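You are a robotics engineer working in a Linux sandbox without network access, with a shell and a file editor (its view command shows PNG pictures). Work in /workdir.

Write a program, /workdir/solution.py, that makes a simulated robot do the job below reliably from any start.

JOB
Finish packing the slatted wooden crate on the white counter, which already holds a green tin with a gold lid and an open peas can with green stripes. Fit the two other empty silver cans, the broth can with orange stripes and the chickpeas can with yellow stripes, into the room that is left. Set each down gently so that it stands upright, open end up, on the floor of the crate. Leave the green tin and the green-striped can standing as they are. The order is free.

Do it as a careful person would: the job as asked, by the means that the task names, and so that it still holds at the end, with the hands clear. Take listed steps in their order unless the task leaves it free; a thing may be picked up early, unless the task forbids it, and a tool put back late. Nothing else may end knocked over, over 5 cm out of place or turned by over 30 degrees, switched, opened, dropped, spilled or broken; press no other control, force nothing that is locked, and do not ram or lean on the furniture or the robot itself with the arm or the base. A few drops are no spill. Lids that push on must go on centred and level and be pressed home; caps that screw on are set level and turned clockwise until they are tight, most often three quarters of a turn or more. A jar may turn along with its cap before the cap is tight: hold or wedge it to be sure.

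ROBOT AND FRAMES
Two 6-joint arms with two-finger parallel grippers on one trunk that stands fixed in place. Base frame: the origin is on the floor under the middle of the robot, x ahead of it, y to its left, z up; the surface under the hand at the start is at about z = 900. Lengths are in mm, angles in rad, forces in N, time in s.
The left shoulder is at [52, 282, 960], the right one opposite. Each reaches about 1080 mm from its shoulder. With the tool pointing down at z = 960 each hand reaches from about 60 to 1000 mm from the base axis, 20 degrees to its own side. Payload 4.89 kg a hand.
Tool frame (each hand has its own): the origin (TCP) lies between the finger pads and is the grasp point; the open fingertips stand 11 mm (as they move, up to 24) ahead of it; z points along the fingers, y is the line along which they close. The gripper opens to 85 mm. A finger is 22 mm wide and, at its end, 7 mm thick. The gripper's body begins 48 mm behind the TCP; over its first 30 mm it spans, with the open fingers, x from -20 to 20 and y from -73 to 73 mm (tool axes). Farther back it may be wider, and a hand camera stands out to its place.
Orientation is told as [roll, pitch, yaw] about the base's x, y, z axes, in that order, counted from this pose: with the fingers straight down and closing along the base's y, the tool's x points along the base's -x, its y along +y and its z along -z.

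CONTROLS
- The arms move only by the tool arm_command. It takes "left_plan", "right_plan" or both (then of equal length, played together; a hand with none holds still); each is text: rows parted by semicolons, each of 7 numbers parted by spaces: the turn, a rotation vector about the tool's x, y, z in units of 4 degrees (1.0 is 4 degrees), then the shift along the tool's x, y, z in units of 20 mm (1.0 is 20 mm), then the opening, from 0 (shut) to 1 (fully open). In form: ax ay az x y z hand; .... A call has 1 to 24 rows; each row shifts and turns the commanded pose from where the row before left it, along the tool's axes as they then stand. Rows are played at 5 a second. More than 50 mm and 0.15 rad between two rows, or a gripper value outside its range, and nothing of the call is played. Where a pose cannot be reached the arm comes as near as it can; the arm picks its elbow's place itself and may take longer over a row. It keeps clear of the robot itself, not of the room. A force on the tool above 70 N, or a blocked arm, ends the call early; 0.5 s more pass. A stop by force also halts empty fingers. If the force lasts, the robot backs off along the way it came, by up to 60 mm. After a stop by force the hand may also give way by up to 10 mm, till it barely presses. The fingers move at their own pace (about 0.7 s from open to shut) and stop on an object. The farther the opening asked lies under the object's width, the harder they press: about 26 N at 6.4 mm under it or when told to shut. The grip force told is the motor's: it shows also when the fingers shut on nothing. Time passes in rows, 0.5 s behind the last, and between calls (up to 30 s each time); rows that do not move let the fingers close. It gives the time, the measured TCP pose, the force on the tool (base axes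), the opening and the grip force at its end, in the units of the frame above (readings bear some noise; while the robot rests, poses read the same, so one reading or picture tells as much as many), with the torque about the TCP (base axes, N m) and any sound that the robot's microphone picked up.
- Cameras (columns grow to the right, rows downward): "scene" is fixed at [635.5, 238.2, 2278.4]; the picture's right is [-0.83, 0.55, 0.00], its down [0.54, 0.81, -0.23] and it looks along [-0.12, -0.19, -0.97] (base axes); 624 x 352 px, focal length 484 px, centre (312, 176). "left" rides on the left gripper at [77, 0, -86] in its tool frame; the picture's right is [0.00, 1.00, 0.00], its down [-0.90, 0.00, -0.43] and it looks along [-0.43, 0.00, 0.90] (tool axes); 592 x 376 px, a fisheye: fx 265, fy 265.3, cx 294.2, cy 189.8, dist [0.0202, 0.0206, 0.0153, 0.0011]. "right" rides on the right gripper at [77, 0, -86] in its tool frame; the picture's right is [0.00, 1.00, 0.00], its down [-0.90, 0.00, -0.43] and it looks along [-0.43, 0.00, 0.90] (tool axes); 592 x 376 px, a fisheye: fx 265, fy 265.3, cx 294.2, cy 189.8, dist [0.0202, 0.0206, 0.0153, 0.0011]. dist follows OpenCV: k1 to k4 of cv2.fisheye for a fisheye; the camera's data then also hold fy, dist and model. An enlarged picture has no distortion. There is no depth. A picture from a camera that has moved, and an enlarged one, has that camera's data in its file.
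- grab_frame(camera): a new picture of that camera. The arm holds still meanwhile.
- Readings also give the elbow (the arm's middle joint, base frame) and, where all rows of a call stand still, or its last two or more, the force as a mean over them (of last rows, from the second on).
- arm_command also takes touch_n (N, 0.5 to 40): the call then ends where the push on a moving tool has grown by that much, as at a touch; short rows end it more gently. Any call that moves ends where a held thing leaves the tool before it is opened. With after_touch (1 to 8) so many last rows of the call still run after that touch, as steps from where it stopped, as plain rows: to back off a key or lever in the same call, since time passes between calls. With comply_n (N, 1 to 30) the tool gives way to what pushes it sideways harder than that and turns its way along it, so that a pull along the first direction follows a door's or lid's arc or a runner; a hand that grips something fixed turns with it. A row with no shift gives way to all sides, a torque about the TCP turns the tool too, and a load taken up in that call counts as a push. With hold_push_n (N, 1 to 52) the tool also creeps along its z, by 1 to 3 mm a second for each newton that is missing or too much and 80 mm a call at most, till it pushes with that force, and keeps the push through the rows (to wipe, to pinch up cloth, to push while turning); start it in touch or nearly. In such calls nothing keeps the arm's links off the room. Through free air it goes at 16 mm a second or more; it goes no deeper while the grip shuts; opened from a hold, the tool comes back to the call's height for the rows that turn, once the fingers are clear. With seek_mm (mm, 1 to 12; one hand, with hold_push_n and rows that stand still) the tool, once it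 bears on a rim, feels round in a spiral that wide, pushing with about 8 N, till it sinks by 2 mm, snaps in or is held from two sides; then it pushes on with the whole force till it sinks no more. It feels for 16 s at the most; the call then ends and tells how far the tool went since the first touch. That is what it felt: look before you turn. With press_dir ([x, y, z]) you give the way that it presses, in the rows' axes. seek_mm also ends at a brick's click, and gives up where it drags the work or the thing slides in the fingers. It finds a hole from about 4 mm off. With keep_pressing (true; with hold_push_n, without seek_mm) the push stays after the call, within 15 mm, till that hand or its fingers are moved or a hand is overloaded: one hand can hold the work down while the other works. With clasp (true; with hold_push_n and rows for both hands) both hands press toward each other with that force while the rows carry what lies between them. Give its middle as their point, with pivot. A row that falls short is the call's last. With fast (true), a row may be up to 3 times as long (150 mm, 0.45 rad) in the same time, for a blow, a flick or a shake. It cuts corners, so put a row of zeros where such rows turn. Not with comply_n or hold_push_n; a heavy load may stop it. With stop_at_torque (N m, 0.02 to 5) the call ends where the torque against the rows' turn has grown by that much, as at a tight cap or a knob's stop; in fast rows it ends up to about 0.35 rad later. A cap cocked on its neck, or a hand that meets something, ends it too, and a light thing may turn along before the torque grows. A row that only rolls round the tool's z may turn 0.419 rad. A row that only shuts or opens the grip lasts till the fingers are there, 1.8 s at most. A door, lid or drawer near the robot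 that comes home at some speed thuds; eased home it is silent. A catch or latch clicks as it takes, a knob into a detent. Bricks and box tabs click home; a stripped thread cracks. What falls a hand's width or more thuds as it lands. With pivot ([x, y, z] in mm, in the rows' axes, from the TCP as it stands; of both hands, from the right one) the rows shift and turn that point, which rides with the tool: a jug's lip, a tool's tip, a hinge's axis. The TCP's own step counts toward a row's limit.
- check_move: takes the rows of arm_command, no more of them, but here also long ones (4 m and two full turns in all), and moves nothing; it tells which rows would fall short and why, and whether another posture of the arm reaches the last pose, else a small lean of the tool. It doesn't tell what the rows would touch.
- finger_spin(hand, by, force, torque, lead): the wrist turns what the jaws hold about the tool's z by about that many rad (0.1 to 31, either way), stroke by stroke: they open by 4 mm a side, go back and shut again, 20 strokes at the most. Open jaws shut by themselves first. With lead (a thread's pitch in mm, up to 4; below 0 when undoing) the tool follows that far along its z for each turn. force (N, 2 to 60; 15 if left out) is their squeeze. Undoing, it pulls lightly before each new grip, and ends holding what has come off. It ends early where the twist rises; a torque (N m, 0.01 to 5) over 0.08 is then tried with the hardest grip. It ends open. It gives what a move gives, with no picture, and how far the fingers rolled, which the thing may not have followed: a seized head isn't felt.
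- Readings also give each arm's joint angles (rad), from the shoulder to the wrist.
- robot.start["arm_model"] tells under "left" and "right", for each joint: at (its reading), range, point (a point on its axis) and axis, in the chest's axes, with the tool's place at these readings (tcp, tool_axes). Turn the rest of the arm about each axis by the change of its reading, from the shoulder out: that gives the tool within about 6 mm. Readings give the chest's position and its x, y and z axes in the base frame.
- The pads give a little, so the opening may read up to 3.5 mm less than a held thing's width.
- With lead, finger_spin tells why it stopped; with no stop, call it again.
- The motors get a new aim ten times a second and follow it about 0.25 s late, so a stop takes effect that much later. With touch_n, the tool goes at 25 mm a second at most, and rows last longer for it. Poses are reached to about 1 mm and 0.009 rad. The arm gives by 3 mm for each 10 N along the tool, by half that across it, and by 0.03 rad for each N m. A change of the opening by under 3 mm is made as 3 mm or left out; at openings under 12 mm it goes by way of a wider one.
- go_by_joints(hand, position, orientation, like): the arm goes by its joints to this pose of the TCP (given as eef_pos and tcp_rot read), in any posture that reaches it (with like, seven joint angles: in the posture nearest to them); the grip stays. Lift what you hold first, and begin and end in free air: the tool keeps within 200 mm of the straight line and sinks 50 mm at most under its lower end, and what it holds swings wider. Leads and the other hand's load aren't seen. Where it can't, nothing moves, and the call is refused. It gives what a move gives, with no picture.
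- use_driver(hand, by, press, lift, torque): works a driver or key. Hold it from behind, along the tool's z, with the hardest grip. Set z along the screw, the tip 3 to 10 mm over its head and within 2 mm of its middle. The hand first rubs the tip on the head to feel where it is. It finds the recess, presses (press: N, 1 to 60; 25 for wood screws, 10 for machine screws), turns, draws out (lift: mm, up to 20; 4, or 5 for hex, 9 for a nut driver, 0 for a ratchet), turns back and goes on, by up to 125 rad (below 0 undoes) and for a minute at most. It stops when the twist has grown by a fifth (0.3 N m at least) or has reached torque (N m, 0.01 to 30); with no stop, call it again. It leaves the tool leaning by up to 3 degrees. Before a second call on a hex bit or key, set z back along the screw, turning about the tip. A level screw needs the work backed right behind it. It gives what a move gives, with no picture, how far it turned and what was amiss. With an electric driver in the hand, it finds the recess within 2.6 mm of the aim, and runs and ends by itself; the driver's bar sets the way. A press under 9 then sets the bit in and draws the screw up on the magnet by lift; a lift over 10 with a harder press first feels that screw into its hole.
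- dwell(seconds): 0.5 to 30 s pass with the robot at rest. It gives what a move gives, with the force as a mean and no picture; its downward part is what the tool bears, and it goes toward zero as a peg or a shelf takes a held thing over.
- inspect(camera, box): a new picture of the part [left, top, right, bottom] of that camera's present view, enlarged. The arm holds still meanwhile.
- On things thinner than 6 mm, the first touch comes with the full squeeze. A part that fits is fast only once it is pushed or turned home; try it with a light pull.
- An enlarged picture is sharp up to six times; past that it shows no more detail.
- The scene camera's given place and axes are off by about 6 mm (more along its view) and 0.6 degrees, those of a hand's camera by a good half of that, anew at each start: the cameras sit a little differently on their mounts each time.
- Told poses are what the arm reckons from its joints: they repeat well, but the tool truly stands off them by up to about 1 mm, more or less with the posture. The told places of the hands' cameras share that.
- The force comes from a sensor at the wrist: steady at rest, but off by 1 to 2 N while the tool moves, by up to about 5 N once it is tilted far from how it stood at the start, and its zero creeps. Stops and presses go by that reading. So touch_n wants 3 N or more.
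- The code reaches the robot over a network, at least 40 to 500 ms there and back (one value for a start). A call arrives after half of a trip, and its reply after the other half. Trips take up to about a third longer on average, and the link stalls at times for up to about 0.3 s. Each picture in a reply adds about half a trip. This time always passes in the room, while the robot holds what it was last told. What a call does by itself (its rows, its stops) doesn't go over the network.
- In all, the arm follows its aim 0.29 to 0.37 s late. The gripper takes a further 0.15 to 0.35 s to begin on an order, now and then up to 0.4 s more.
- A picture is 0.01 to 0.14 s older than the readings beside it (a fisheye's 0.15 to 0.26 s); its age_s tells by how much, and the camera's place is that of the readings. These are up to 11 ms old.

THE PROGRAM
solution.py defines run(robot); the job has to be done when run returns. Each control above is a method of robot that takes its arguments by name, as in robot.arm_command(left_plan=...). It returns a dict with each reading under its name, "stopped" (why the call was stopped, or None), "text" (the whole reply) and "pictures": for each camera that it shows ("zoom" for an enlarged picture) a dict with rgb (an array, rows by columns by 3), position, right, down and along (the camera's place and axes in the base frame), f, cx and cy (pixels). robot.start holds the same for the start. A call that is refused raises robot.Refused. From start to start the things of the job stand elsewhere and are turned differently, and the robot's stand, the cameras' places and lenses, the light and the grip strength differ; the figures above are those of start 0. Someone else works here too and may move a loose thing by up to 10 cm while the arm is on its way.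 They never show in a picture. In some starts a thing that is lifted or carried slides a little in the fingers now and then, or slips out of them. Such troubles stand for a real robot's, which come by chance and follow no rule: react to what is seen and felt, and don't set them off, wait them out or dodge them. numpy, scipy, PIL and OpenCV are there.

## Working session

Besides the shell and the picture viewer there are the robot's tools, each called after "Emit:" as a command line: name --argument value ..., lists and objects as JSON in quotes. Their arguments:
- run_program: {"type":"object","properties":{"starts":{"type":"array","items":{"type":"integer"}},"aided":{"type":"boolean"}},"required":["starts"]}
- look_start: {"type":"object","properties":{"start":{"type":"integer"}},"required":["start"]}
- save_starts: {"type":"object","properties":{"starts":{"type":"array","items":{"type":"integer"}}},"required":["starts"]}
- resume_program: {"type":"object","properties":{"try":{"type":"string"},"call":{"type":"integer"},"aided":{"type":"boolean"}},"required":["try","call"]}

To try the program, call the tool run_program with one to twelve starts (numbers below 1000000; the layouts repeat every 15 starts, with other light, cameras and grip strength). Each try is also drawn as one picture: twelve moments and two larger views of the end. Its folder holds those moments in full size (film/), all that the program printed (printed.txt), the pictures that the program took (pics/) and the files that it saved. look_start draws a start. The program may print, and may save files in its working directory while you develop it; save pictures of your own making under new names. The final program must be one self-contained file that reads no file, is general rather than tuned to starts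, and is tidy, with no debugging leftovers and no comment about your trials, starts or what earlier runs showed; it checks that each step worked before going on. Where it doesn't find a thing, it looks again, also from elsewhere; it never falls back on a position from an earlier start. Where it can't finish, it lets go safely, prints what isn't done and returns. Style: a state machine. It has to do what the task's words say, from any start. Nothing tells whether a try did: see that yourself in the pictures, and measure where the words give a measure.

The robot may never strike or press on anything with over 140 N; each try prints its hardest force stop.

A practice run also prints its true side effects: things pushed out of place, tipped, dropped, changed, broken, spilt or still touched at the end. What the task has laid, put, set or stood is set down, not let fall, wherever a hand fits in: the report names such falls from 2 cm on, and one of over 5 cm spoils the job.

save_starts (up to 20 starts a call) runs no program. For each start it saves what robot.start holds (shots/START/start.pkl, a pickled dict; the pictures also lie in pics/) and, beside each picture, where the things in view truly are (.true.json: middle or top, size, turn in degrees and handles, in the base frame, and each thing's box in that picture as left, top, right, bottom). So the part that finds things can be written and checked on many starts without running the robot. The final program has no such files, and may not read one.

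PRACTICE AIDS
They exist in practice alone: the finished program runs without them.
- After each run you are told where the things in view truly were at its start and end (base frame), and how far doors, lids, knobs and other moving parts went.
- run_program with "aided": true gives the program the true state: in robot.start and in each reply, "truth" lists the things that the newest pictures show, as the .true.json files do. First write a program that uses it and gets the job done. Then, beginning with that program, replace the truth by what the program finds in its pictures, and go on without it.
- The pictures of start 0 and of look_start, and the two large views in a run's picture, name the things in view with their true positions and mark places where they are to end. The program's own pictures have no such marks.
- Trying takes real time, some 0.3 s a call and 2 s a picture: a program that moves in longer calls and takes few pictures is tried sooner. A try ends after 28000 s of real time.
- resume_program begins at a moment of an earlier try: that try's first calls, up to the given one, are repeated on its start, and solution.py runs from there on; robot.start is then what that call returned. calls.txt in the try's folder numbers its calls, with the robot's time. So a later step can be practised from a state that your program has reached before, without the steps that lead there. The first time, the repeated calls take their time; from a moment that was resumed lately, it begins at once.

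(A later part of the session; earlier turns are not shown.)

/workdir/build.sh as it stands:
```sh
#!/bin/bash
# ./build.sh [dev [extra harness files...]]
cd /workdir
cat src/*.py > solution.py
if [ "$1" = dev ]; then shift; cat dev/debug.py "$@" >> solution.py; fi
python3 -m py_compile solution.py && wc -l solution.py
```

```bash
cd /workdir && cat src/30_robot.py; cat dev/sumlog.py; cat dev/debug.py
```

```text
# ---------------------------------------------------------------------------------------------
# The hands
# ---------------------------------------------------------------------------------------------

ROWS_PER_CALL = 20
FREE_STEP, CARRY_STEP, FEEL_STEP, CREEP_STEP = 40.0, 22.0, 5.0, 1.0   # mm a row
TURN_STEP = 0.13
TOUCH_FORCE = 4.0
SETTLING_TIME = 0.6
HELD_OPENING = (66.0, 78.0)


class Hand:
    """One arm with its gripper and its camera."""

    def __init__(self, robot, side):
        self.robot, self.side = robot, side
        self.sign = 1 if side == 'left' else -1
        self.linkage = Linkage(robot.start['arm_model'][side], robot.start['chest position'])
        self.camera_offset = np.zeros(3)
        self.shut = False
        self.load = None
        self.read(robot.start, 0.0)

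    def read(self, reply, near_yaw):
        position, angles = (reply[f'{self.side}_{key}'] for key in ('eef_pos', 'tcp_rot'))
        self.axes = Rotation.from_euler('xyz', angles).as_matrix() @ GRIPPER_DOWN
        self.pose = np.array([*position, angles[1], near_yaw + wrap(angles[2] - near_yaw)])
        self.opening = reply[f'{self.side}_opening']

    def play(self, rows, near_yaw, **options):
        """Play rows of turns and shifts; True if nothing stopped them."""
        plan = '; '.join(' '.join(f'{value:.4f}' for value in (*row, not self.shut)) for row in rows)
        try:
            reply = self.robot.arm_command(**{f'{self.side}_plan': plan}, **options)
        except self.robot.Refused:
            return False
        self.read(reply, near_yaw)
        return not reply['stopped']

    def go(self, goal, step, **options):
        """Go straight to a pose, and make up for falling short; True if nothing stopped the hand."""
        for _ in range(2):
            if not self.follow(goal, step, **options):
                return False
            if self.is_at(goal):
                return True
        return False

    def follow(self, goal, step, **options):
        way = between(self.pose, goal, step, TURN_STEP * min(step / CARRY_STEP, 1) ** 0.5)
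        for poses in np.array_split(way, -(-len(way) // ROWS_PER_CALL)):
            axes = np.concatenate([[self.axes], tool_axes(poses)])
            turns = Rotation.from_matrix(axes[:-1].transpose(0, 2, 1) @ axes[1:]).as_rotvec()
            shifts = np.einsum('ni,nij->nj', np.diff([self.pose[:3], *poses[:, :3]], axis=0), axes[:-1])
            if not self.play(np.hstack([turns / np.radians(4), shifts / 20]), poses[-1, 4], **options):
                return False
        return True

    def feel(self, goal, step=FEEL_STEP):
        """Go slowly, and stop at a touch."""
        return self.go(goal, step, touch_n=TOUCH_FORCE)

    def is_at(self, pose):
        return np.all(abs(self.pose - pose) < (4, 4, 4, 0.03, 0.03))

    def travel(self, scene, goal):
        """Go round things to a pose; after a stop, go back to the last clear one."""
        route = find_route(scene, self.linkage, self.pose, goal, self.load)
        for pose in () if route is None else route:
            clear = self.pose
            if not self.go(pose, CARRY_STEP if self.load else FREE_STEP):
                if self.holds or not self.shut:
                    self.go(clear, CARRY_STEP / 2)
                return False
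        return route is not None

    def grip(self, shut):
        self.shut, self.load = shut, None
        self.play(np.zeros((1, 6)), self.pose[4])

    @property
    def holds(self):
        return self.shut and HELD_OPENING[0] < self.opening < HELD_OPENING[1]

    def look(self):
        """A picture from this hand's camera, once the arm has come to rest."""
        self.read(self.robot.dwell(seconds=SETTLING_TIME), self.pose[4])
        picture = self.robot.grab_frame(camera=self.side)['pictures'][self.side]
        return View(picture, self.pose[:3], self.axes).remount(self.camera_offset)

    def check_load(self):
        """See how the can sits in the fingers now; gives how far its foot has shifted."""
        was = in_base(self.load, self.pose)
        can = find_held_can(self.look(), was) or was
        self.load = in_tool(can, self.pose)
        return np.linalg.norm(can.foot - was.foot)

    def station(self, x, y, z, pitch):
        """A pose on this hand's own side."""
        return np.array([x, self.sign * y, z, pitch, 0.0])

    @property
    def park(self):
        return self.station(420, 470, 1300, -0.2)


# ---------------------------------------------------------------------------------------------
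# The job
# ---------------------------------------------------------------------------------------------

# Where a hand looks at the counter from, as (x, y to its own side, z, pitch): a set for each try.
LOOKOUTS = (((560, 380, 1300, -0.25), (560, 120, 1300, -0.15)),
            ((600, 480, 1220, -0.3), (580, 240, 1230, -0.1)),
            ((520, 300, 1200, -0.45), (600, 20, 1260, -0.35)))
SEARCH_OFFSETS = ((0, 150), (-150, 0), (0, -150), (30, 0))
MOST_SETBACKS = 12


class State(enum.Enum):
    ORIENT = enum.auto()
    SURVEY = enum.auto()
    SEARCH = enum.auto()
    PLAN = enum.auto()
    APPROACH = enum.auto()
    GRASP = enum.auto()
    CARRY = enum.auto()
    SET_DOWN = enum.auto()
    RELEASE = enum.auto()
    PUT_BACK = enum.auto()
    GIVE_UP = enum.auto()
    DONE = enum.auto()


class Job:
    """The state machine. Each state is the method of its name, and returns the next state."""

    def __init__(self, robot):
        self.robot = robot
        self.hands = [Hand(robot, 'left'), Hand(robot, 'right')]
        self.scene = None      # without the can that is being moved, once it is gripped
        self.earlier = []      # the pictures of the last survey that found all cans standing
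        self.change = None     # where the counter differs from them
        self.move = None
        self.drop = None
        self.looks = 0         # looks in a row that did not find everything
        self.setbacks = 0

    def run(self):
        state = State.ORIENT
        while state is not State.DONE:
            state = getattr(self, state.name.lower())()

    def setback(self, trouble, state):
        print(trouble)
        self.setbacks += 1
        return state if self.setbacks < MOST_SETBACKS else State.GIVE_UP

    def look_again(self, trouble, state):
        self.looks += 1
        return self.setback(trouble, state if self.looks <= len(LOOKOUTS) else State.GIVE_UP)

    def lookouts(self, hand):
        return [hand.station(*place) for place in LOOKOUTS[self.looks % len(LOOKOUTS)]]

    def overlook(self, hand, xy, height):
        """The most upright pose at this height from which the hand looks down on a place."""
        poses = np.array([(xy[0] + 190 * pitch, xy[1], height, pitch, 0) for pitch in -0.1 * np.arange(7)])
        return poses[np.argmax(np.minimum(clearance(self.scene, hand.linkage, poses), ROOMY - 5))]

    def tour(self, hand, stations):
        """Pictures from those of the stations that the hand has room at and gets to."""
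        stations = np.array(stations)
        roomy = clearance(self.scene, hand.linkage, stations) > TIGHT
        return [hand.look() for pose in stations[roomy] if hand.travel(self.scene, pose)]

    def orient(self):
        """Measure the cameras' mounts, and find the counter's corner and the crate."""
        views = []
        for hand in self.hands:
            hand.go(hand.park, FREE_STEP)
        for hand in self.hands:
            own = []
            for pose in [*self.lookouts(hand), hand.park]:
                hand.go(pose, FREE_STEP)
                own.append(hand.look())
            hand.camera_offset = camera_offset(own)
            views += [view.remount(hand.camera_offset) for view in own]
        counter = find_counter(views)
        crate = counter and locate_crate(views, counter)
        if not crate:
            return self.look_again('The counter or the crate is not seen.', State.ORIENT)
        self.scene, self.looks = Scene(counter, crate), 0
        return State.SURVEY

    def survey(self):
        """Find the crate, the tin and all three cans."""
        views = []
        for hand in sorted(self.hands, key=lambda hand: hand.is_at(hand.park)):
            stations = self.lookouts(hand)[:2 if self.looks else 1]
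            over_crate = self.overlook(hand, self.scene.crate.origin + (0, 70 * hand.sign), 1190)
            views += self.tour(hand, [over_crate, *stations[::-1], hand.park])
        scene = read_scene(views, self.scene)
        if scene and not scene.seats:
            inside = [can.centre[:2] for can in scene.cans if scene.in_crate(can.centre[:2])]
            scene = replace(scene, seats=[scene.crate.local(inside[0])]) if len(inside) == 1 else None
        if not scene:
            return self.look_again('The crate and what it holds are not seen.', State.SURVEY)
        self.scene = scene
        if len(scene.cans) == CANS_IN_ALL:
            self.earlier = views
            return State.PLAN
        self.change = find_change(views, self.earlier, scene) if self.earlier else None
        return State.SEARCH

    def search(self):
        """Look for a can that has fallen over, from close by where the counter has changed."""
        can = None
        if self.change is not None:
            hand = min(self.hands, key=lambda hand: -hand.sign * self.change[1])
            stations = [self.overlook(hand, self.change + offset, 1130) for offset in SEARCH_OFFSETS]
            views = self.tour(hand, stations)
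            hand.travel(self.scene, hand.park)
            can = views and find_lying_can(views, self.scene, self.change)
        if can:
            self.scene.cans.append(can)
        elif self.looks < len(LOOKOUTS):
            return self.look_again('A can is not seen.', State.SURVEY)
        return State.PLAN

    def plan(self):
        """Choose the next can, the hand and the place in the crate."""
        scene = self.scene
        if len(scene.packed) == CANS_IN_ALL:
            print('Both cans stand in the crate.')
            return State.DONE
        cans = scene.loose
        if not cans:
            return State.GIVE_UP
        if self.looks and len(scene.seats) == 2 and all(can.upright for can in cans):
            # The can that was packed first may be in the other one's way; it is moved once at most.
            cans += [can for can in scene.packed if scene.stands_at(can, scene.seats[1])]
        for can in cans:
            self.move = choose_move(scene, self.hands, can)
            if self.move:
                self.looks = 0
                return State.APPROACH
        return self.look_again('No safe way to pack a can is found.', State.SURVEY)

    def approach(self):
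        """Bring the open hand over the can, and aim it by a close look."""
        move, hand = self.move, self.move.hand
        for other in self.hands:
            if other is not hand and not other.is_at(other.park):
                other.travel(self.scene, other.park)
        if not hand.travel(self.scene, raised(move.grip, HOVER)):
            return self.setback('The hand did not get to the can.', State.SURVEY)
        can = find_can_again(hand.look(), move.can)
        if can is None:
            return self.setback('The can is no longer there.', State.SURVEY)
        shift = np.linalg.norm(can.mouth - move.can.mouth)
        move.can.centre, move.can.axis = can.centre, can.axis
        move.grip = min(grip_poses(can, move.lean), key=lambda grip: abs(grip[4] - move.grip[4]))
        if shift > 15:
            return self.setback('The can has been moved.', State.PLAN)
        return State.GRASP

    def grasp(self):
        """Lower the fingers round the can, shut them and lift it."""
        hand, can, grip = self.move.hand, self.move.can, self.move.grip
        hover = raised(grip, HOVER)
        down = hand.go(hover, FEEL_STEP) and hand.feel(grip)
        seen = find_can_again(hand.look().at_grip(), can) or can
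        if down and np.linalg.norm(seen.centre - can.centre) < 10:
            hand.grip(True)
            if hand.holds and hand.feel(hover) and hand.holds:
                hand.load = in_tool(can, grip)
                self.scene, self.drop = self.scene.without(can), self.move.drop
                return State.CARRY
            if hand.holds:
                hand.feel(grip)
            hand.grip(False)
        hand.feel(hover)
        return self.setback('The can was not taken.', State.SURVEY)

    def carry(self):
        """Take the can over its place."""
        hand = self.move.hand
        for _ in range(4):
            if hand.check_load() < 6 and hand.is_at(self.drop.way[-1]):
                break
            self.drop = choose_drop(self.scene, hand, self.drop.place, self.drop.floor,
                                    self.drop.way[0, 4]) or self.drop
            arrived = hand.travel(self.scene, self.drop.way[-1])
            if not hand.holds:
                hand.grip(False)
                return self.setback('The can has slipped out of the fingers.', State.SURVEY)
            if not arrived:
                return self.setback('The can did not get over its place.', State.PUT_BACK)
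        return State.SET_DOWN

    def set_down(self):
        """Lower the can until it touches, and see that what it touches is the floor."""
        hand = self.move.hand
        free = hand.feel(self.drop.way[1])
        for _ in range(4):
            if not hand.holds:
                return self.setback('The can has slipped out of the fingers.', State.RELEASE)
            hand.check_load()
            can = in_base(hand.load, hand.pose)
            if can.tilt > 0.15:
                self.withdraw()
                return self.setback('The can has swung in the fingers.', State.CARRY)
            height = can.lowest - self.drop.floor
            if not free:
                break
            free = height < 6 or hand.feel(raised(hand.pose, 5 - height))
            free = free and hand.feel(raised(hand.pose, -14), CREEP_STEP)
        if not free and height < 12:
            if self.drop.floor == CRATE_FLOOR_Z:
                self.scene.seats.append(self.scene.crate.local(can.centre[:2]))
            return State.RELEASE
        self.scene.snags.append(self.drop.place)
        self.withdraw()
        return self.setback('The can met something on its way down.', State.PUT_BACK)

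    def withdraw(self):
        """Go up along the way that the hand came down."""
        hand, (_, middle, high) = self.move.hand, self.drop.way
        if hand.pose[2] < middle[2]:
            hand.feel(raised(hand.pose, middle[2] - hand.pose[2]))
        return hand.feel(high)

    def release(self):
        """Let go and draw the hand out."""
        self.move.hand.grip(False)
        if not self.withdraw():
            return self.setback('The hand touched something on its way up.', State.SURVEY)
        return State.SURVEY

    def put_back(self):
        """Stand the can on the counter again, to begin anew from a fresh survey."""
        hand = self.move.hand
        drop = choose_drop(self.scene, hand, self.move.can.centre[:2], COUNTER_Z, hand.pose[4])
        if drop is None:
            return State.GIVE_UP
        self.drop = drop
        return State.CARRY

    def give_up(self):
        """Set down what is held, clear the hands away and tell what is left."""
        for hand in self.hands:
            if hand.holds:
                if self.put_back() is State.CARRY and hand.travel(self.scene, self.drop.way[-1]):
                    hand.feel(self.drop.way[1])
                top = hand.pose
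                hand.feel(raised(top, COUNTER_Z - top[2]))
                hand.grip(False)
                hand.feel(top)
            if self.scene:
                hand.travel(self.scene, hand.park)
        packed = len(self.scene.packed) if self.scene else 0
        print(f'Not done: {CANS_IN_ALL - max(packed, 1)} of the two cans not seen standing in the crate.')
        return State.DONE


def run(robot):
    Job(robot).run()
import sys,re,glob
for f in sorted(glob.glob(f'/workdir/runs/{sys.argv[1]}*/log.txt')):
    L=open(f).read().splitlines(); out=[]
    for l in L:
        if l.startswith('  move'): m=re.match(r'  move (\w+) \[(.*?)\] gap (\S+)',l); g=m[2].split(); out.append(f'{m[1][0]} p{g[3]} y{g[4]} gap{m[3]}')
        elif l.startswith('  load') and 'centre' in l: out.append('load'+re.sub(r'\s+','',re.search(r'\[(.*?)\]',l)[1]))
        elif l.startswith('PRINT') and 'Both' not in l: out.append('!!'+l[6:])
        elif 'stopped' in l and 'TEXT' not in l and '14 rows' not in l: out.append('STOP '+l[2:140])
        elif 'stopped' in l and 'TEXT' not in l: out.append('touch'+re.search(r'f \[.*, (.*?)\]',l)[1])
    print(f.split('/')[3],' | '.join(out))


# ---- development harness
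import pickle as _pickle, time as _time
np.set_printoptions(precision=2, suppress=True, linewidth=200)
_LOG = open('log.txt', 'w')
_REC = []
_CTX = dict(state=None, truth=None, t=0, job=None)
import builtins
def _log(*a): builtins.print(*a, file=_LOG, flush=True)
_print = builtins.print
def print(*a):
    _print('[%d]' % _CTX['t'], *a); _log('PRINT', *a)
def _cans(truth):
    return [(t['centre'], t['tilt']) for t in truth or [] if t['name'] == 'empty can']
class _Proxy:
    def __init__(s, r): s.r = r; s.start = r.start; s.Refused = r.Refused; s.n = 0
    def __getattr__(s, name):
        def call(**k):
            d = getattr(s.r, name)(**k); s.n += 1
            if 't' in d: _CTX['t'] = d['t']
            if name == 'grab_frame': _CTX['truth'] = d.get('truth')
            if name == 'arm_command':
                side = 'left' if 'left_plan' in k else 'right'
                _log('  #%d' % s.n, 't', d['t'], side, k[side + '_plan'].count(';') + 1, 'rows', k.get('touch_n', ''), d[side + '_eef_pos'], d[side + '_tcp_rot'], 'op', d[side + '_opening'], 'f', d[side + '_force'], d['stopped'] or '', d.get('sound', ''))
                if d['stopped'] or 'sound' in d['text'] or 'heard' in d['text']: _log('     TEXT', d['text'][:300].replace('\n', ' '))
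            return d
        return call
_look = Hand.look
def _look2(self):
    v = _look(self)
    _REC.append(dict(side=self.side, state=_CTX['state'], pic=v.picture, tcp=v.tcp, tool=v.tool, shut=self.shut, truth=_CTX['truth'], off=self.camera_offset, step=_CTX['step']))
    _log('  look', len(_REC) - 1, self.side, _cans(_CTX['truth']), 'cam in tool', (v.picture['position'] - v.tcp) @ v.tool)
    return v
Hand.look = _look2
def _wrap(name):
    f = getattr(Job, name)
    def g(self):
        _CTX['state'] = name; _CTX['step'] = _CTX.get('step', 0) + 1; _log(name.upper()); t = _time.process_time(); r = f(self)
        sc = self.scene
        if name == 'search': _log('  change', self.change)
        if name in ('orient', 'survey', 'search') and sc: _log('  scene', sc.counter, sc.crate, sc.tin, [(c.centre, c.axis) for c in sc.cans], [h.camera_offset for h in self.hands])
        if name == 'plan' and self.move and r is State.APPROACH:
            m = self.move; _log('  move', m.hand.side, m.grip, 'gap %.0f' % m.gap, 'drop', m.drop.place, m.drop.way.tolist() and m.drop.way[[0, 2]].ravel())
        if name in ('carry', 'set_down'): _log('  load', self.move.hand.load, self.drop.place, self.drop.gap)
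        _log('  cpu %.1f' % (_time.process_time() - t))
        return r
    setattr(Job, name, g)
for _s in State:
    if _s is not State.DONE: _wrap(_s.name.lower())
_run = run
def run(robot):
    try: _run(_Proxy(robot))
    finally: _pickle.dump(_REC, open('rec.pkl', 'wb'))
```

```bash
cd /workdir && ./build.sh && python3 -m pyflakes solution.py 2>/dev/null; awk 'length>110' solution.py | wc -l; grep -n -i -E "open\(|truth|pickle|debug|trial|start [0-9]" solution.py; md5sum solution.py; cp solution.py dev/final_candidate.py
```

```text
1308 solution.py
0
f763beb79633fddf2d2d70dc215275df  solution.py
```

Emit:
run_program --starts '[210,211,212,213,214,215,216,217,218,219,220,221]' --aided false

```text
start 210: the program ran to its end; ended at 219 s after 129 calls; force stops 0; side effects: none; picture: runs/022_start210/film.png
truly, at the start (base frame, mm): empty can middle [668.0, -305.0, 955.0], turned -47.0 degrees; crate top [660.0, 41.0, 912.0], turned -90.0 degrees; empty can middle [546.0, 343.0, 955.0], turned 47.0 degrees; empty can middle [610.0, 161.0, 967.0], turned -90.0 degrees; tea tin middle [705.0, 156.0, 969.0], turned -90.0 degrees; tin lid middle [705.0, 156.0, 1024.0], turned -90.0 degrees; slatted crate middle [660.0, 41.0, 970.0], turned -90.0 degrees; tea drawer middle [673.0, 315.0, 754.0], slid to 0.0 (shut 0.0, open 400.0)
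truly, at the end (base frame, mm): empty can middle [658.0, -65.0, 967.0], turned -47.0 degrees; crate top [660.0, 41.0, 912.0], turned -90.0 degrees; empty can middle [662.0, 45.0, 967.0], turned 52.0 degrees; empty can middle [610.0, 161.0, 967.0], turned -90.0 degrees; tea tin middle [705.0, 156.0, 969.0], turned -90.0 degrees
truly, parts that move: tea drawer slides from 0 (shut) to 400 (open) mm: 0 at the start, 0 to 0 on the way, 0 at the end; grinder switch turns from -28 (shut) to 28 (open) degrees: -28 at the start, -28 to -28 on the way, -28 at the end; cutlery top drawer slides from 0 (shut) to 400 (open) mm: 0 at the start, 0 to 0 on the way, 0 at the end
Both cans stand in the crate.

start 211: the program ran to its end; ended at 216 s after 132 calls; force stops 0; side effects: none; picture: runs/022_start211/film.png
truly, at the start (base frame, mm): empty can middle [615.0, -365.0, 955.0], turned -103.0 degrees; crate top [660.0, 11.0, 912.0], turned -90.0 degrees; empty can middle [771.0, 262.0, 955.0], turned -144.0 degrees; empty can middle [610.0, 131.0, 967.0], turned -90.0 degrees; tea tin middle [705.0, 126.0, 969.0], turned -90.0 degrees; tin lid middle [705.0, 126.0, 1024.0], turned -90.0 degrees; slatted crate middle [660.0, 11.0, 970.0], turned -90.0 degrees; dosing cup middle [800.0, 495.0, 939.0], turned -90.0 degrees; tea drawer middle [673.0, 265.0, 754.0], slid to 0.0 (shut 0.0, open 400.0); grinder switch middle [870.0, 434.0, 954.0], turned to -28.0 degrees (shut -28.0, open 28.0); coffee grinder middle [830.0, 495.0, 988.0], turned -90.0 degrees; cutlery top drawer middle [674.0, -235.0, 754.0], slid to 0.0 (shut 0.0, open 400.0)
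truly, at the end (base frame, mm): empty can middle [659.0, -95.0, 967.0], turned -103.0 degrees; crate top [660.0, 11.0, 912.0], turned -90.0 degrees; empty can middle [660.0, 13.0, 967.0], turned -174.0 degrees; empty can middle [610.0, 131.0, 967.0], turned -90.0 degrees; tea tin middle [705.0, 126.0, 969.0], turned -90.0 degrees
truly, parts that move: tea drawer slides from 0 (shut) to 400 (open) mm: 0 at the start, 0 to 0 on the way, 0 at the end; grinder switch turns from -28 (shut) to 28 (open) degrees: -28 at the start, -28 to -28 on the way, -28 at the end; cutlery top drawer slides from 0 (shut) to 400 (open) mm: 0 at the start, 0 to 0 on the way, 0 at the end
Both cans stand in the crate.

start 212: the program ran to its end; ended at 238 s after 129 calls; force stops 0; side effects: none; picture: runs/022_start212/film.png
truly, at the start (base frame, mm): empty can middle [634.0, -310.0, 955.0], turned -40.0 degrees; crate top [596.0, -50.0, 912.0], turned -90.0 degrees; empty can middle [638.0, 298.0, 955.0], turned 105.0 degrees; empty can middle [546.0, 70.0, 967.0], turned -90.0 degrees; tea tin middle [641.0, 65.0, 969.0], turned -90.0 degrees; tin lid middle [641.0, 65.0, 1024.0], turned -90.0 degrees; slatted crate middle [596.0, -50.0, 970.0], turned -90.0 degrees
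truly, at the end (base frame, mm): empty can middle [598.0, -41.0, 967.0], turned -48.0 degrees; crate top [596.0, -50.0, 912.0], turned -90.0 degrees; empty can middle [596.0, -142.0, 967.0], turned 113.0 degrees; empty can middle [546.0, 70.0, 967.0], turned -90.0 degrees; tea tin middle [641.0, 65.0, 969.0], turned -90.0 degrees
truly, parts that move: cutlery top drawer slides from 0 (shut) to 400 (open) mm: 0 at the start, 0 to 0 on the way, 0 at the end; tea drawer slides from 0 (shut) to 400 (open) mm: 0 at the start, 0 to 0 on the way, 0 at the end; grinder switch turns from -28 (shut) to 28 (open) degrees: -28 at the start, -28 to -28 on the way, -28 at the end; coffee maker switch turns from -28 (shut) to 28 (open) degrees: -28 at the start, -28 to -28 on the way, -28 at the end
Both cans stand in the crate.

start 213: the program ran to its end; ended at 229 s after 134 calls; force stops 0; side effects: none; picture: runs/022_start213/film.png
truly, at the start (base frame, mm): empty can middle [596.0, -136.0, 955.0], turned -158.0 degrees; crate top [710.0, 154.0, 912.0], turned -90.0 degrees; empty can middle [894.0, 357.0, 955.0], turned 19.0 degrees; empty can middle [660.0, 274.0, 967.0], turned -90.0 degrees; tea tin middle [755.0, 269.0, 969.0], turned -90.0 degrees; tin lid middle [755.0, 269.0, 1024.0], turned -90.0 degrees; slatted crate middle [710.0, 154.0, 970.0], turned -90.0 degrees; dosing cup middle [850.0, 545.0, 939.0], turned -90.0 degrees; coffee grinder middle [880.0, 545.0, 988.0], turned -90.0 degrees; grinder switch middle [920.0, 484.0, 954.0], turned to -28.0 degrees (shut -28.0, open 28.0); tea drawer middle [723.0, 315.0, 754.0], slid to 0.0 (shut 0.0, open 400.0)
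truly, at the end (base frame, mm): empty can middle [710.0, 49.0, 967.0], turned -178.0 degrees; crate top [710.0, 154.0, 912.0], turned -90.0 degrees; empty can middle [723.0, 157.0, 967.0], turned 30.0 degrees; empty can middle [660.0, 274.0, 967.0], turned -90.0 degrees; tea tin middle [755.0, 269.0, 969.0], turned -90.0 degrees
truly, parts that move: grinder switch turns from -28 (shut) to 28 (open) degrees: -28 at the start, -28 to -28 on the way, -28 at the end; tea drawer slides from 0 (shut) to 400 (open) mm: 0 at the start, 0 to 0 on the way, 0 at the end; cutlery top drawer slides from 0 (shut) to 400 (open) mm: 0 at the start, 0 to 0 on the way, 0 at the end; coffee maker lid turns from 0 (shut) to 95 (open) degrees: -0 at the start, -0 to -0 on the way, -0 at the end
Both cans stand in the crate.

start 214: the program ran to its end; ended at 252 s after 135 calls; force stops 0; side effects: none; picture: runs/022_start214/film.png
truly, at the start (base frame, mm): empty can middle [635.0, -170.0, 955.0], turned -57.0 degrees; crate top [859.0, 50.0, 912.0], turned -90.0 degrees; empty can middle [609.0, 289.0, 955.0], turned 170.0 degrees; empty can middle [809.0, 170.0, 967.0], turned -90.0 degrees; tea tin middle [904.0, 165.0, 969.0], turned -90.0 degrees; cutlery top drawer middle [674.0, -135.0, 754.0], slid to 0.0 (shut 0.0, open 400.0); tin lid middle [904.0, 165.0, 1024.0], turned -90.0 degrees
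truly, at the end (base frame, mm): empty can middle [818.0, 14.0, 967.0], turned -62.0 degrees; crate top [859.0, 50.0, 912.0], turned -90.0 degrees; empty can middle [900.0, -23.0, 967.0], turned 144.0 degrees; empty can middle [809.0, 170.0, 967.0], turned -90.0 degrees; tea tin middle [904.0, 165.0, 969.0], turned -90.0 degrees
truly, parts that move: cutlery top drawer slides from 0 (shut) to 400 (open) mm: 0 at the start, 0 to 0 on the way, 0 at the end; left cafe curtain slides from 0 (shut) to 300 (open) mm: 0 at the start, 0 to 0 on the way, 0 at the end; grinder switch turns from -28 (shut) to 28 (open) degrees: -28 at the start, -28 to -28 on the way, -28 at the end; tea drawer slides from 0 (shut) to 400 (open) mm: 0 at the start, 0 to 0 on the way, 0 at the end
Both cans stand in the crate.

start 215: the program ran to its end; ended at 217 s after 130 calls; force stops 0; side effects: none; picture: runs/022_start215/film.png
truly, at the start (base frame, mm): empty can middle [760.0, -275.0, 955.0], turned -2.0 degrees; crate top [660.0, 73.0, 912.0], turned -90.0 degrees; empty can middle [723.0, 315.0, 955.0], turned 160.0 degrees; empty can middle [610.0, 193.0, 967.0], turned -90.0 degrees; tea tin middle [705.0, 188.0, 969.0], turned -90.0 degrees; tin lid middle [705.0, 188.0, 1024.0], turned -90.0 degrees; slatted crate middle [660.0, 73.0, 970.0], turned -90.0 degrees; tea drawer middle [673.0, 265.0, 754.0], slid to 0.0 (shut 0.0, open 400.0)
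truly, at the end (base frame, mm): empty can middle [659.0, 76.0, 967.0], turned 54.0 degrees; crate top [660.0, 73.0, 912.0], turned -90.0 degrees; empty can middle [660.0, -30.0, 967.0], turned 163.0 degrees; empty can middle [610.0, 193.0, 967.0], turned -90.0 degrees; tea tin middle [705.0, 188.0, 969.0], turned -90.0 degrees
truly, parts that move: tea drawer slides from 0 (shut) to 400 (open) mm: 0 at the start, 0 to 0 on the way, 0 at the end; grinder switch turns from -28 (shut) to 28 (open) degrees: -28 at the start, -28 to -28 on the way, -28 at the end; cutlery top drawer slides from 0 (shut) to 400 (open) mm: 0 at the start, 0 to 0 on the way, 0 at the end; left sink window crank turns from 0 (shut) to 1440 (open) degrees: 0 at the start, 0 to 0 on the way, 0 at the end; left cafe curtain slides from 0 (shut) to 300 (open) mm: 0 at the start, 0 to 0 on the way, 0 at the end
Both cans stand in the crate.

start 216: the program ran to its end; ended at 216 s after 134 calls; force stops 0; side effects: none; picture: runs/022_start216/film.png
truly, at the start (base frame, mm): empty can middle [812.0, -132.0, 955.0], turned 118.0 degrees; crate top [710.0, 119.0, 912.0], turned -90.0 degrees; empty can middle [620.0, 377.0, 955.0], turned 46.0 degrees; empty can middle [660.0, 239.0, 967.0], turned -90.0 degrees; tea tin middle [755.0, 234.0, 969.0], turned -90.0 degrees; tin lid middle [755.0, 234.0, 1024.0], turned -90.0 degrees; dosing cup middle [850.0, 545.0, 939.0], turned -90.0 degrees; coffee grinder middle [880.0, 545.0, 988.0], turned -90.0 degrees; grinder switch middle [920.0, 484.0, 954.0], turned to -28.0 degrees (shut -28.0, open 28.0); slatted crate middle [710.0, 119.0, 970.0], turned -90.0 degrees; tea drawer middle [723.0, 315.0, 754.0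], slid to 0.0 (shut 0.0, open 400.0); filter basket middle [867.0, 814.0, 1075.0], turned -90.0 degrees
truly, at the end (base frame, mm): empty can middle [710.0, 27.0, 967.0], turned 133.0 degrees; empty can middle [710.0, 123.0, 967.0], turned 47.0 degrees; empty can middle [660.0, 239.0, 967.0], turned -90.0 degrees; tea tin middle [755.0, 234.0, 969.0], turned -90.0 degrees
truly, parts that move: grinder switch turns from -28 (shut) to 28 (open) degrees: -28 at the start, -28 to -28 on the way, -28 at the end; tea drawer slides from 0 (shut) to 400 (open) mm: 0 at the start, 0 to 0 on the way, 0 at the end; coffee maker switch turns from -28 (shut) to 28 (open) degrees: -28 at the start, -28 to -28 on the way, -28 at the end; cutlery top drawer slides from 0 (shut) to 400 (open) mm: 0 at the start, 0 to 0 on the way, 0 at the end
Both cans stand in the crate.

start 217: the program ran to its end; ended at 212 s after 129 calls; force stops 0; side effects: none; picture: runs/022_start217/film.png
truly, at the start (base frame, mm): empty can middle [631.0, -444.0, 955.0], turned -46.0 degrees; crate top [710.0, -195.0, 912.0], turned -90.0 degrees; empty can middle [697.0, 127.0, 955.0], turned -10.0 degrees; empty can middle [660.0, -75.0, 967.0], turned -90.0 degrees; tea tin middle [755.0, -80.0, 969.0], turned -90.0 degrees; tin lid middle [755.0, -80.0, 1024.0], turned -90.0 degrees; slatted crate middle [710.0, -195.0, 970.0], turned -90.0 degrees
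truly, at the end (base frame, mm): empty can middle [710.0, -191.0, 967.0], turned -39.0 degrees; crate top [710.0, -195.0, 912.0], turned -90.0 degrees; empty can middle [708.0, -302.0, 967.0], turned -2.0 degrees; empty can middle [660.0, -75.0, 967.0], turned -90.0 degrees; tea tin middle [755.0, -80.0, 969.0], turned -90.0 degrees
truly, parts that move: cutlery top drawer slides from 0 (shut) to 400 (open) mm: 0 at the start, 0 to 0 on the way, 0 at the end; left cafe curtain slides from 0 (shut) to 300 (open) mm: 0 at the start, 0 to 0 on the way, 0 at the end; tea drawer slides from 0 (shut) to 400 (open) mm: 0 at the start, 0 to 0 on the way, 0 at the end; grinder switch turns from -28 (shut) to 28 (open) degrees: -28 at the start, -28 to -28 on the way, -28 at the end
Both cans stand in the crate.

start 218: the program ran to its end; ended at 229 s after 132 calls; force stops 0; side effects: none; picture: runs/022_start218/film.png
truly, at the start (base frame, mm): empty can middle [639.0, -197.0, 955.0], turned -103.0 degrees; crate top [628.0, 50.0, 912.0], turned -90.0 degrees; empty can middle [566.0, 349.0, 955.0], turned -12.0 degrees; empty can middle [578.0, 170.0, 967.0], turned -90.0 degrees; tea tin middle [673.0, 165.0, 969.0], turned -90.0 degrees; tin lid middle [673.0, 165.0, 1024.0], turned -90.0 degrees; slatted crate middle [628.0, 50.0, 970.0], turned -90.0 degrees; tea drawer middle [723.0, 365.0, 754.0], slid to 0.0 (shut 0.0, open 400.0)
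truly, at the end (base frame, mm): empty can middle [628.0, -55.0, 967.0], turned 105.0 degrees; crate top [628.0, 50.0, 912.0], turned -90.0 degrees; empty can middle [628.0, 56.0, 967.0], turned -12.0 degrees; empty can middle [578.0, 170.0, 967.0], turned -90.0 degrees; tea tin middle [673.0, 165.0, 969.0], turned -90.0 degrees
truly, parts that move: tea drawer slides from 0 (shut) to 400 (open) mm: 0 at the start, 0 to 0 on the way, 0 at the end; grinder switch turns from -28 (shut) to 28 (open) degrees: -28 at the start, -28 to -28 on the way, -28 at the end; cutlery top drawer slides from 0 (shut) to 400 (open) mm: 0 at the start, 0 to 0 on the way, 0 at the end
Both cans stand in the crate.

start 219: the program ran to its end; ended at 208 s after 130 calls; force stops 0; side effects: none; picture: runs/022_start219/film.png
truly, at the start (base frame, mm): empty can middle [654.0, -336.0, 955.0], turned 41.0 degrees; crate top [660.0, 8.0, 912.0], turned -90.0 degrees; empty can middle [491.0, 161.0, 955.0], turned -102.0 degrees; empty can middle [610.0, 128.0, 967.0], turned -90.0 degrees; tea tin middle [705.0, 123.0, 969.0], turned -90.0 degrees; tin lid middle [705.0, 123.0, 1024.0], turned -90.0 degrees; slatted crate middle [660.0, 8.0, 970.0], turned -90.0 degrees; tea drawer middle [673.0, 265.0, 754.0], slid to 0.0 (shut 0.0, open 400.0); dosing cup middle [800.0, 495.0, 939.0], turned -90.0 degrees
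truly, at the end (base frame, mm): empty can middle [661.0, -96.0, 967.0], turned 42.0 degrees; crate top [660.0, 8.0, 912.0], turned -90.0 degrees; empty can middle [660.0, 14.0, 967.0], turned -44.0 degrees; empty can middle [610.0, 128.0, 967.0], turned -90.0 degrees; tea tin middle [705.0, 123.0, 969.0], turned -90.0 degrees
truly, parts that move: tea drawer slides from 0 (shut) to 400 (open) mm: 0 at the start, 0 to 0 on the way, 0 at the end; cutlery top drawer slides from 0 (shut) to 400 (open) mm: 0 at the start, 0 to 0 on the way, 0 at the end
Both cans stand in the crate.

start 220: the program ran to its end; ended at 236 s after 138 calls; force stops 0; side effects: none; picture: runs/022_start220/film.png
truly, at the start (base frame, mm): empty can middle [706.0, -335.0, 955.0], turned -106.0 degrees; crate top [819.0, -50.0, 912.0], turned -90.0 degrees; empty can middle [731.0, 205.0, 955.0], turned -53.0 degrees; empty can middle [769.0, 70.0, 967.0], turned -90.0 degrees; tea tin middle [864.0, 65.0, 969.0], turned -90.0 degrees
truly, at the end (base frame, mm): empty can middle [856.0, -124.0, 967.0], turned -91.0 degrees; crate top [819.0, -50.0, 912.0], turned -90.0 degrees; empty can middle [778.0, -71.0, 967.0], turned 67.0 degrees; empty can middle [769.0, 70.0, 967.0], turned -90.0 degrees; tea tin middle [864.0, 65.0, 969.0], turned -90.0 degrees
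truly, parts that move: cutlery top drawer slides from 0 (shut) to 400 (open) mm: 0 at the start, 0 to 0 on the way, 0 at the end; left cafe curtain slides from 0 (shut) to 300 (open) mm: 0 at the start, 0 to 0 on the way, 0 at the end; left sink window crank turns from 0 (shut) to 1440 (open) degrees: 0 at the start, 0 to 0 on the way, 0 at the end; tea drawer slides from 0 (shut) to 400 (open) mm: 0 at the start, 0 to 0 on the way, 0 at the end
Both cans stand in the crate.

start 221: the program ran to its end; ended at 231 s after 130 calls; force stops 0; side effects: none; picture: runs/022_start221/film.png
truly, at the start (base frame, mm): empty can middle [728.0, -221.0, 955.0], turned -17.0 degrees; crate top [660.0, 47.0, 912.0], turned -90.0 degrees; empty can middle [598.0, 315.0, 955.0], turned -90.0 degrees; empty can middle [610.0, 167.0, 967.0], turned -90.0 degrees; tea tin middle [705.0, 162.0, 969.0], turned -90.0 degrees; tin lid middle [705.0, 162.0, 1024.0], turned -90.0 degrees; slatted crate middle [660.0, 47.0, 970.0], turned -90.0 degrees; dosing cup middle [800.0, 545.0, 939.0], turned -90.0 degrees; coffee grinder middle [830.0, 545.0, 988.0], turned -90.0 degrees; grinder switch middle [870.0, 484.0, 954.0], turned to -28.0 degrees (shut -28.0, open 28.0); tea drawer middle [673.0, 315.0, 754.0], slid to 0.0 (shut 0.0, open 400.0)
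truly, at the end (base frame, mm): empty can middle [662.0, 53.0, 967.0], turned -1.0 degrees; crate top [660.0, 47.0, 912.0], turned -90.0 degrees; empty can middle [662.0, -58.0, 967.0], turned -90.0 degrees; empty can middle [610.0, 167.0, 967.0], turned -90.0 degrees; tea tin middle [705.0, 162.0, 969.0], turned -90.0 degrees
truly, parts that move: grinder switch turns from -28 (shut) to 28 (open) degrees: -28 at the start, -28 to -28 on the way, -28 at the end; tea drawer slides from 0 (shut) to 400 (open) mm: 0 at the start, 0 to 0 on the way, 0 at the end; cutlery top drawer slides from 0 (shut) to 400 (open) mm: 0 at the start, 0 to 0 on the way, 0 at the end
Both cans stand in the crate.
```

View /workdir/runs/022_start214/film.png

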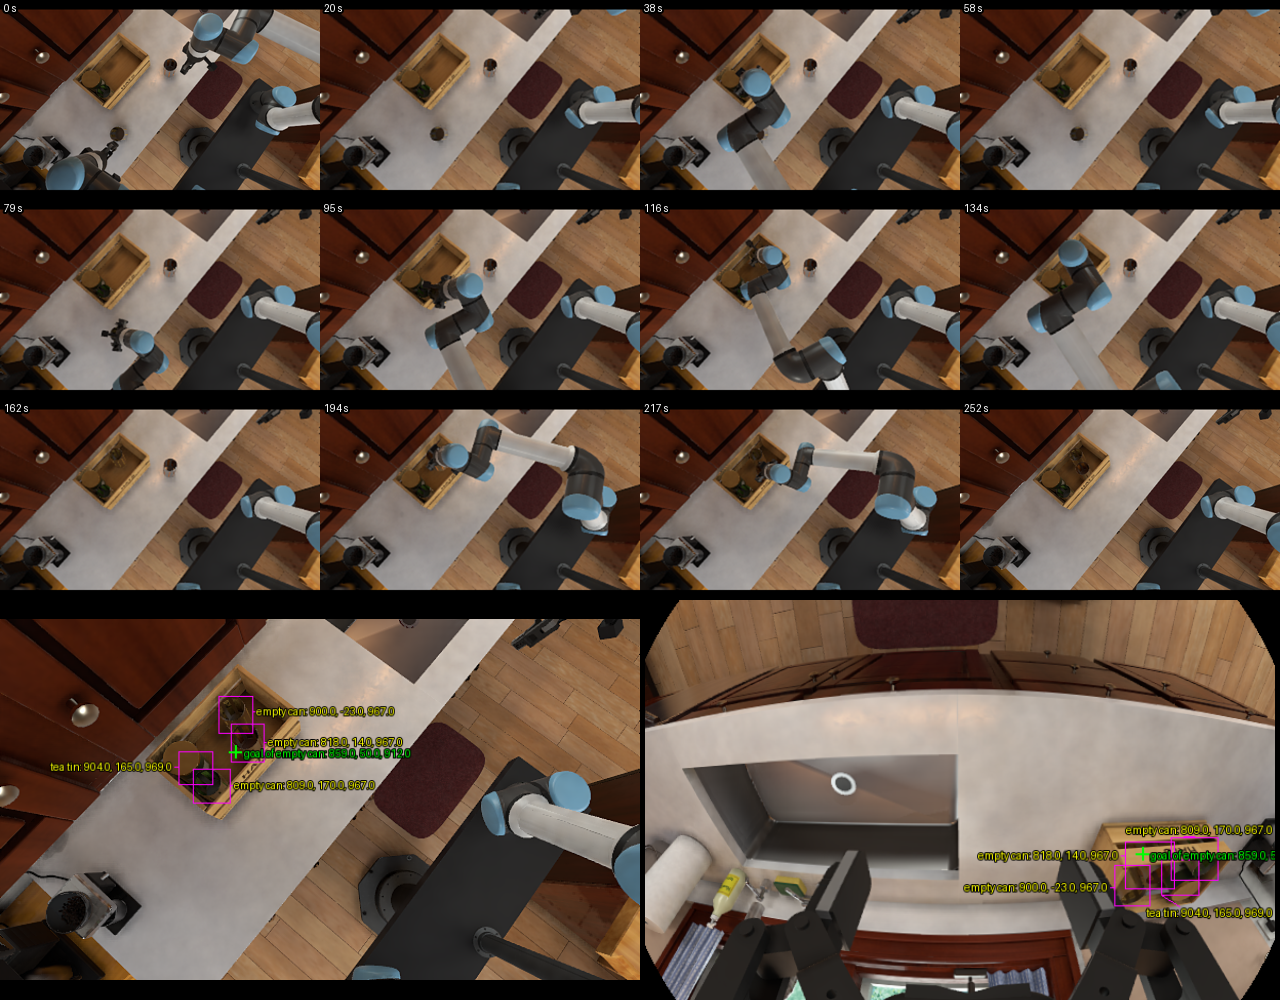

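```bash
cd /workdir && ls runs/022_start214 runs/022_start214/film runs/022_start214/pics | head -80; cat runs/022_start*/printed.txt | sort | uniq -c
```

```text
runs/022_start214:
calls.txt
film
film.png
pics
printed.txt
solution.py

runs/022_start214/film:
00_0s.png
01_20s.png
02_38s.png
03_58s.png
04_79s.png
05_95s.png
06_116s.png
07_134s.png
08_162s.png
09_194s.png
10_217s.png
11_252s.png

runs/022_start214/pics:
000_left.json
000_left.png
000_right.json
000_right.png
000_scene.json
000_scene.png
006_left.json
006_left.png
010_left.json
010_left.png
013_left.json
013_left.png
017_right.json
017_right.png
021_right.json
021_right.png
024_right.json
024_right.png
028_left.json
028_left.png
032_left.json
032_left.png
035_left.json
035_left.png
039_right.json
039_right.png
043_right.json
043_right.png
046_right.json
046_right.png
052_left.json
052_left.png
057_left.json
057_left.png
062_left.json
062_left.png
067_left.json
067_left.png
073_left.json
073_left.png
078_left.json
078_left.png
090_left.json
090_left.png
094_left.json
094_left.png
097_left.json
097_left.png
101_right.json
101_right.png
104_right.json
104_right.png
108_right.json
108_right.png
112_right.json
112_right.png
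116_right.json
     12 Both cans stand in the crate.
```

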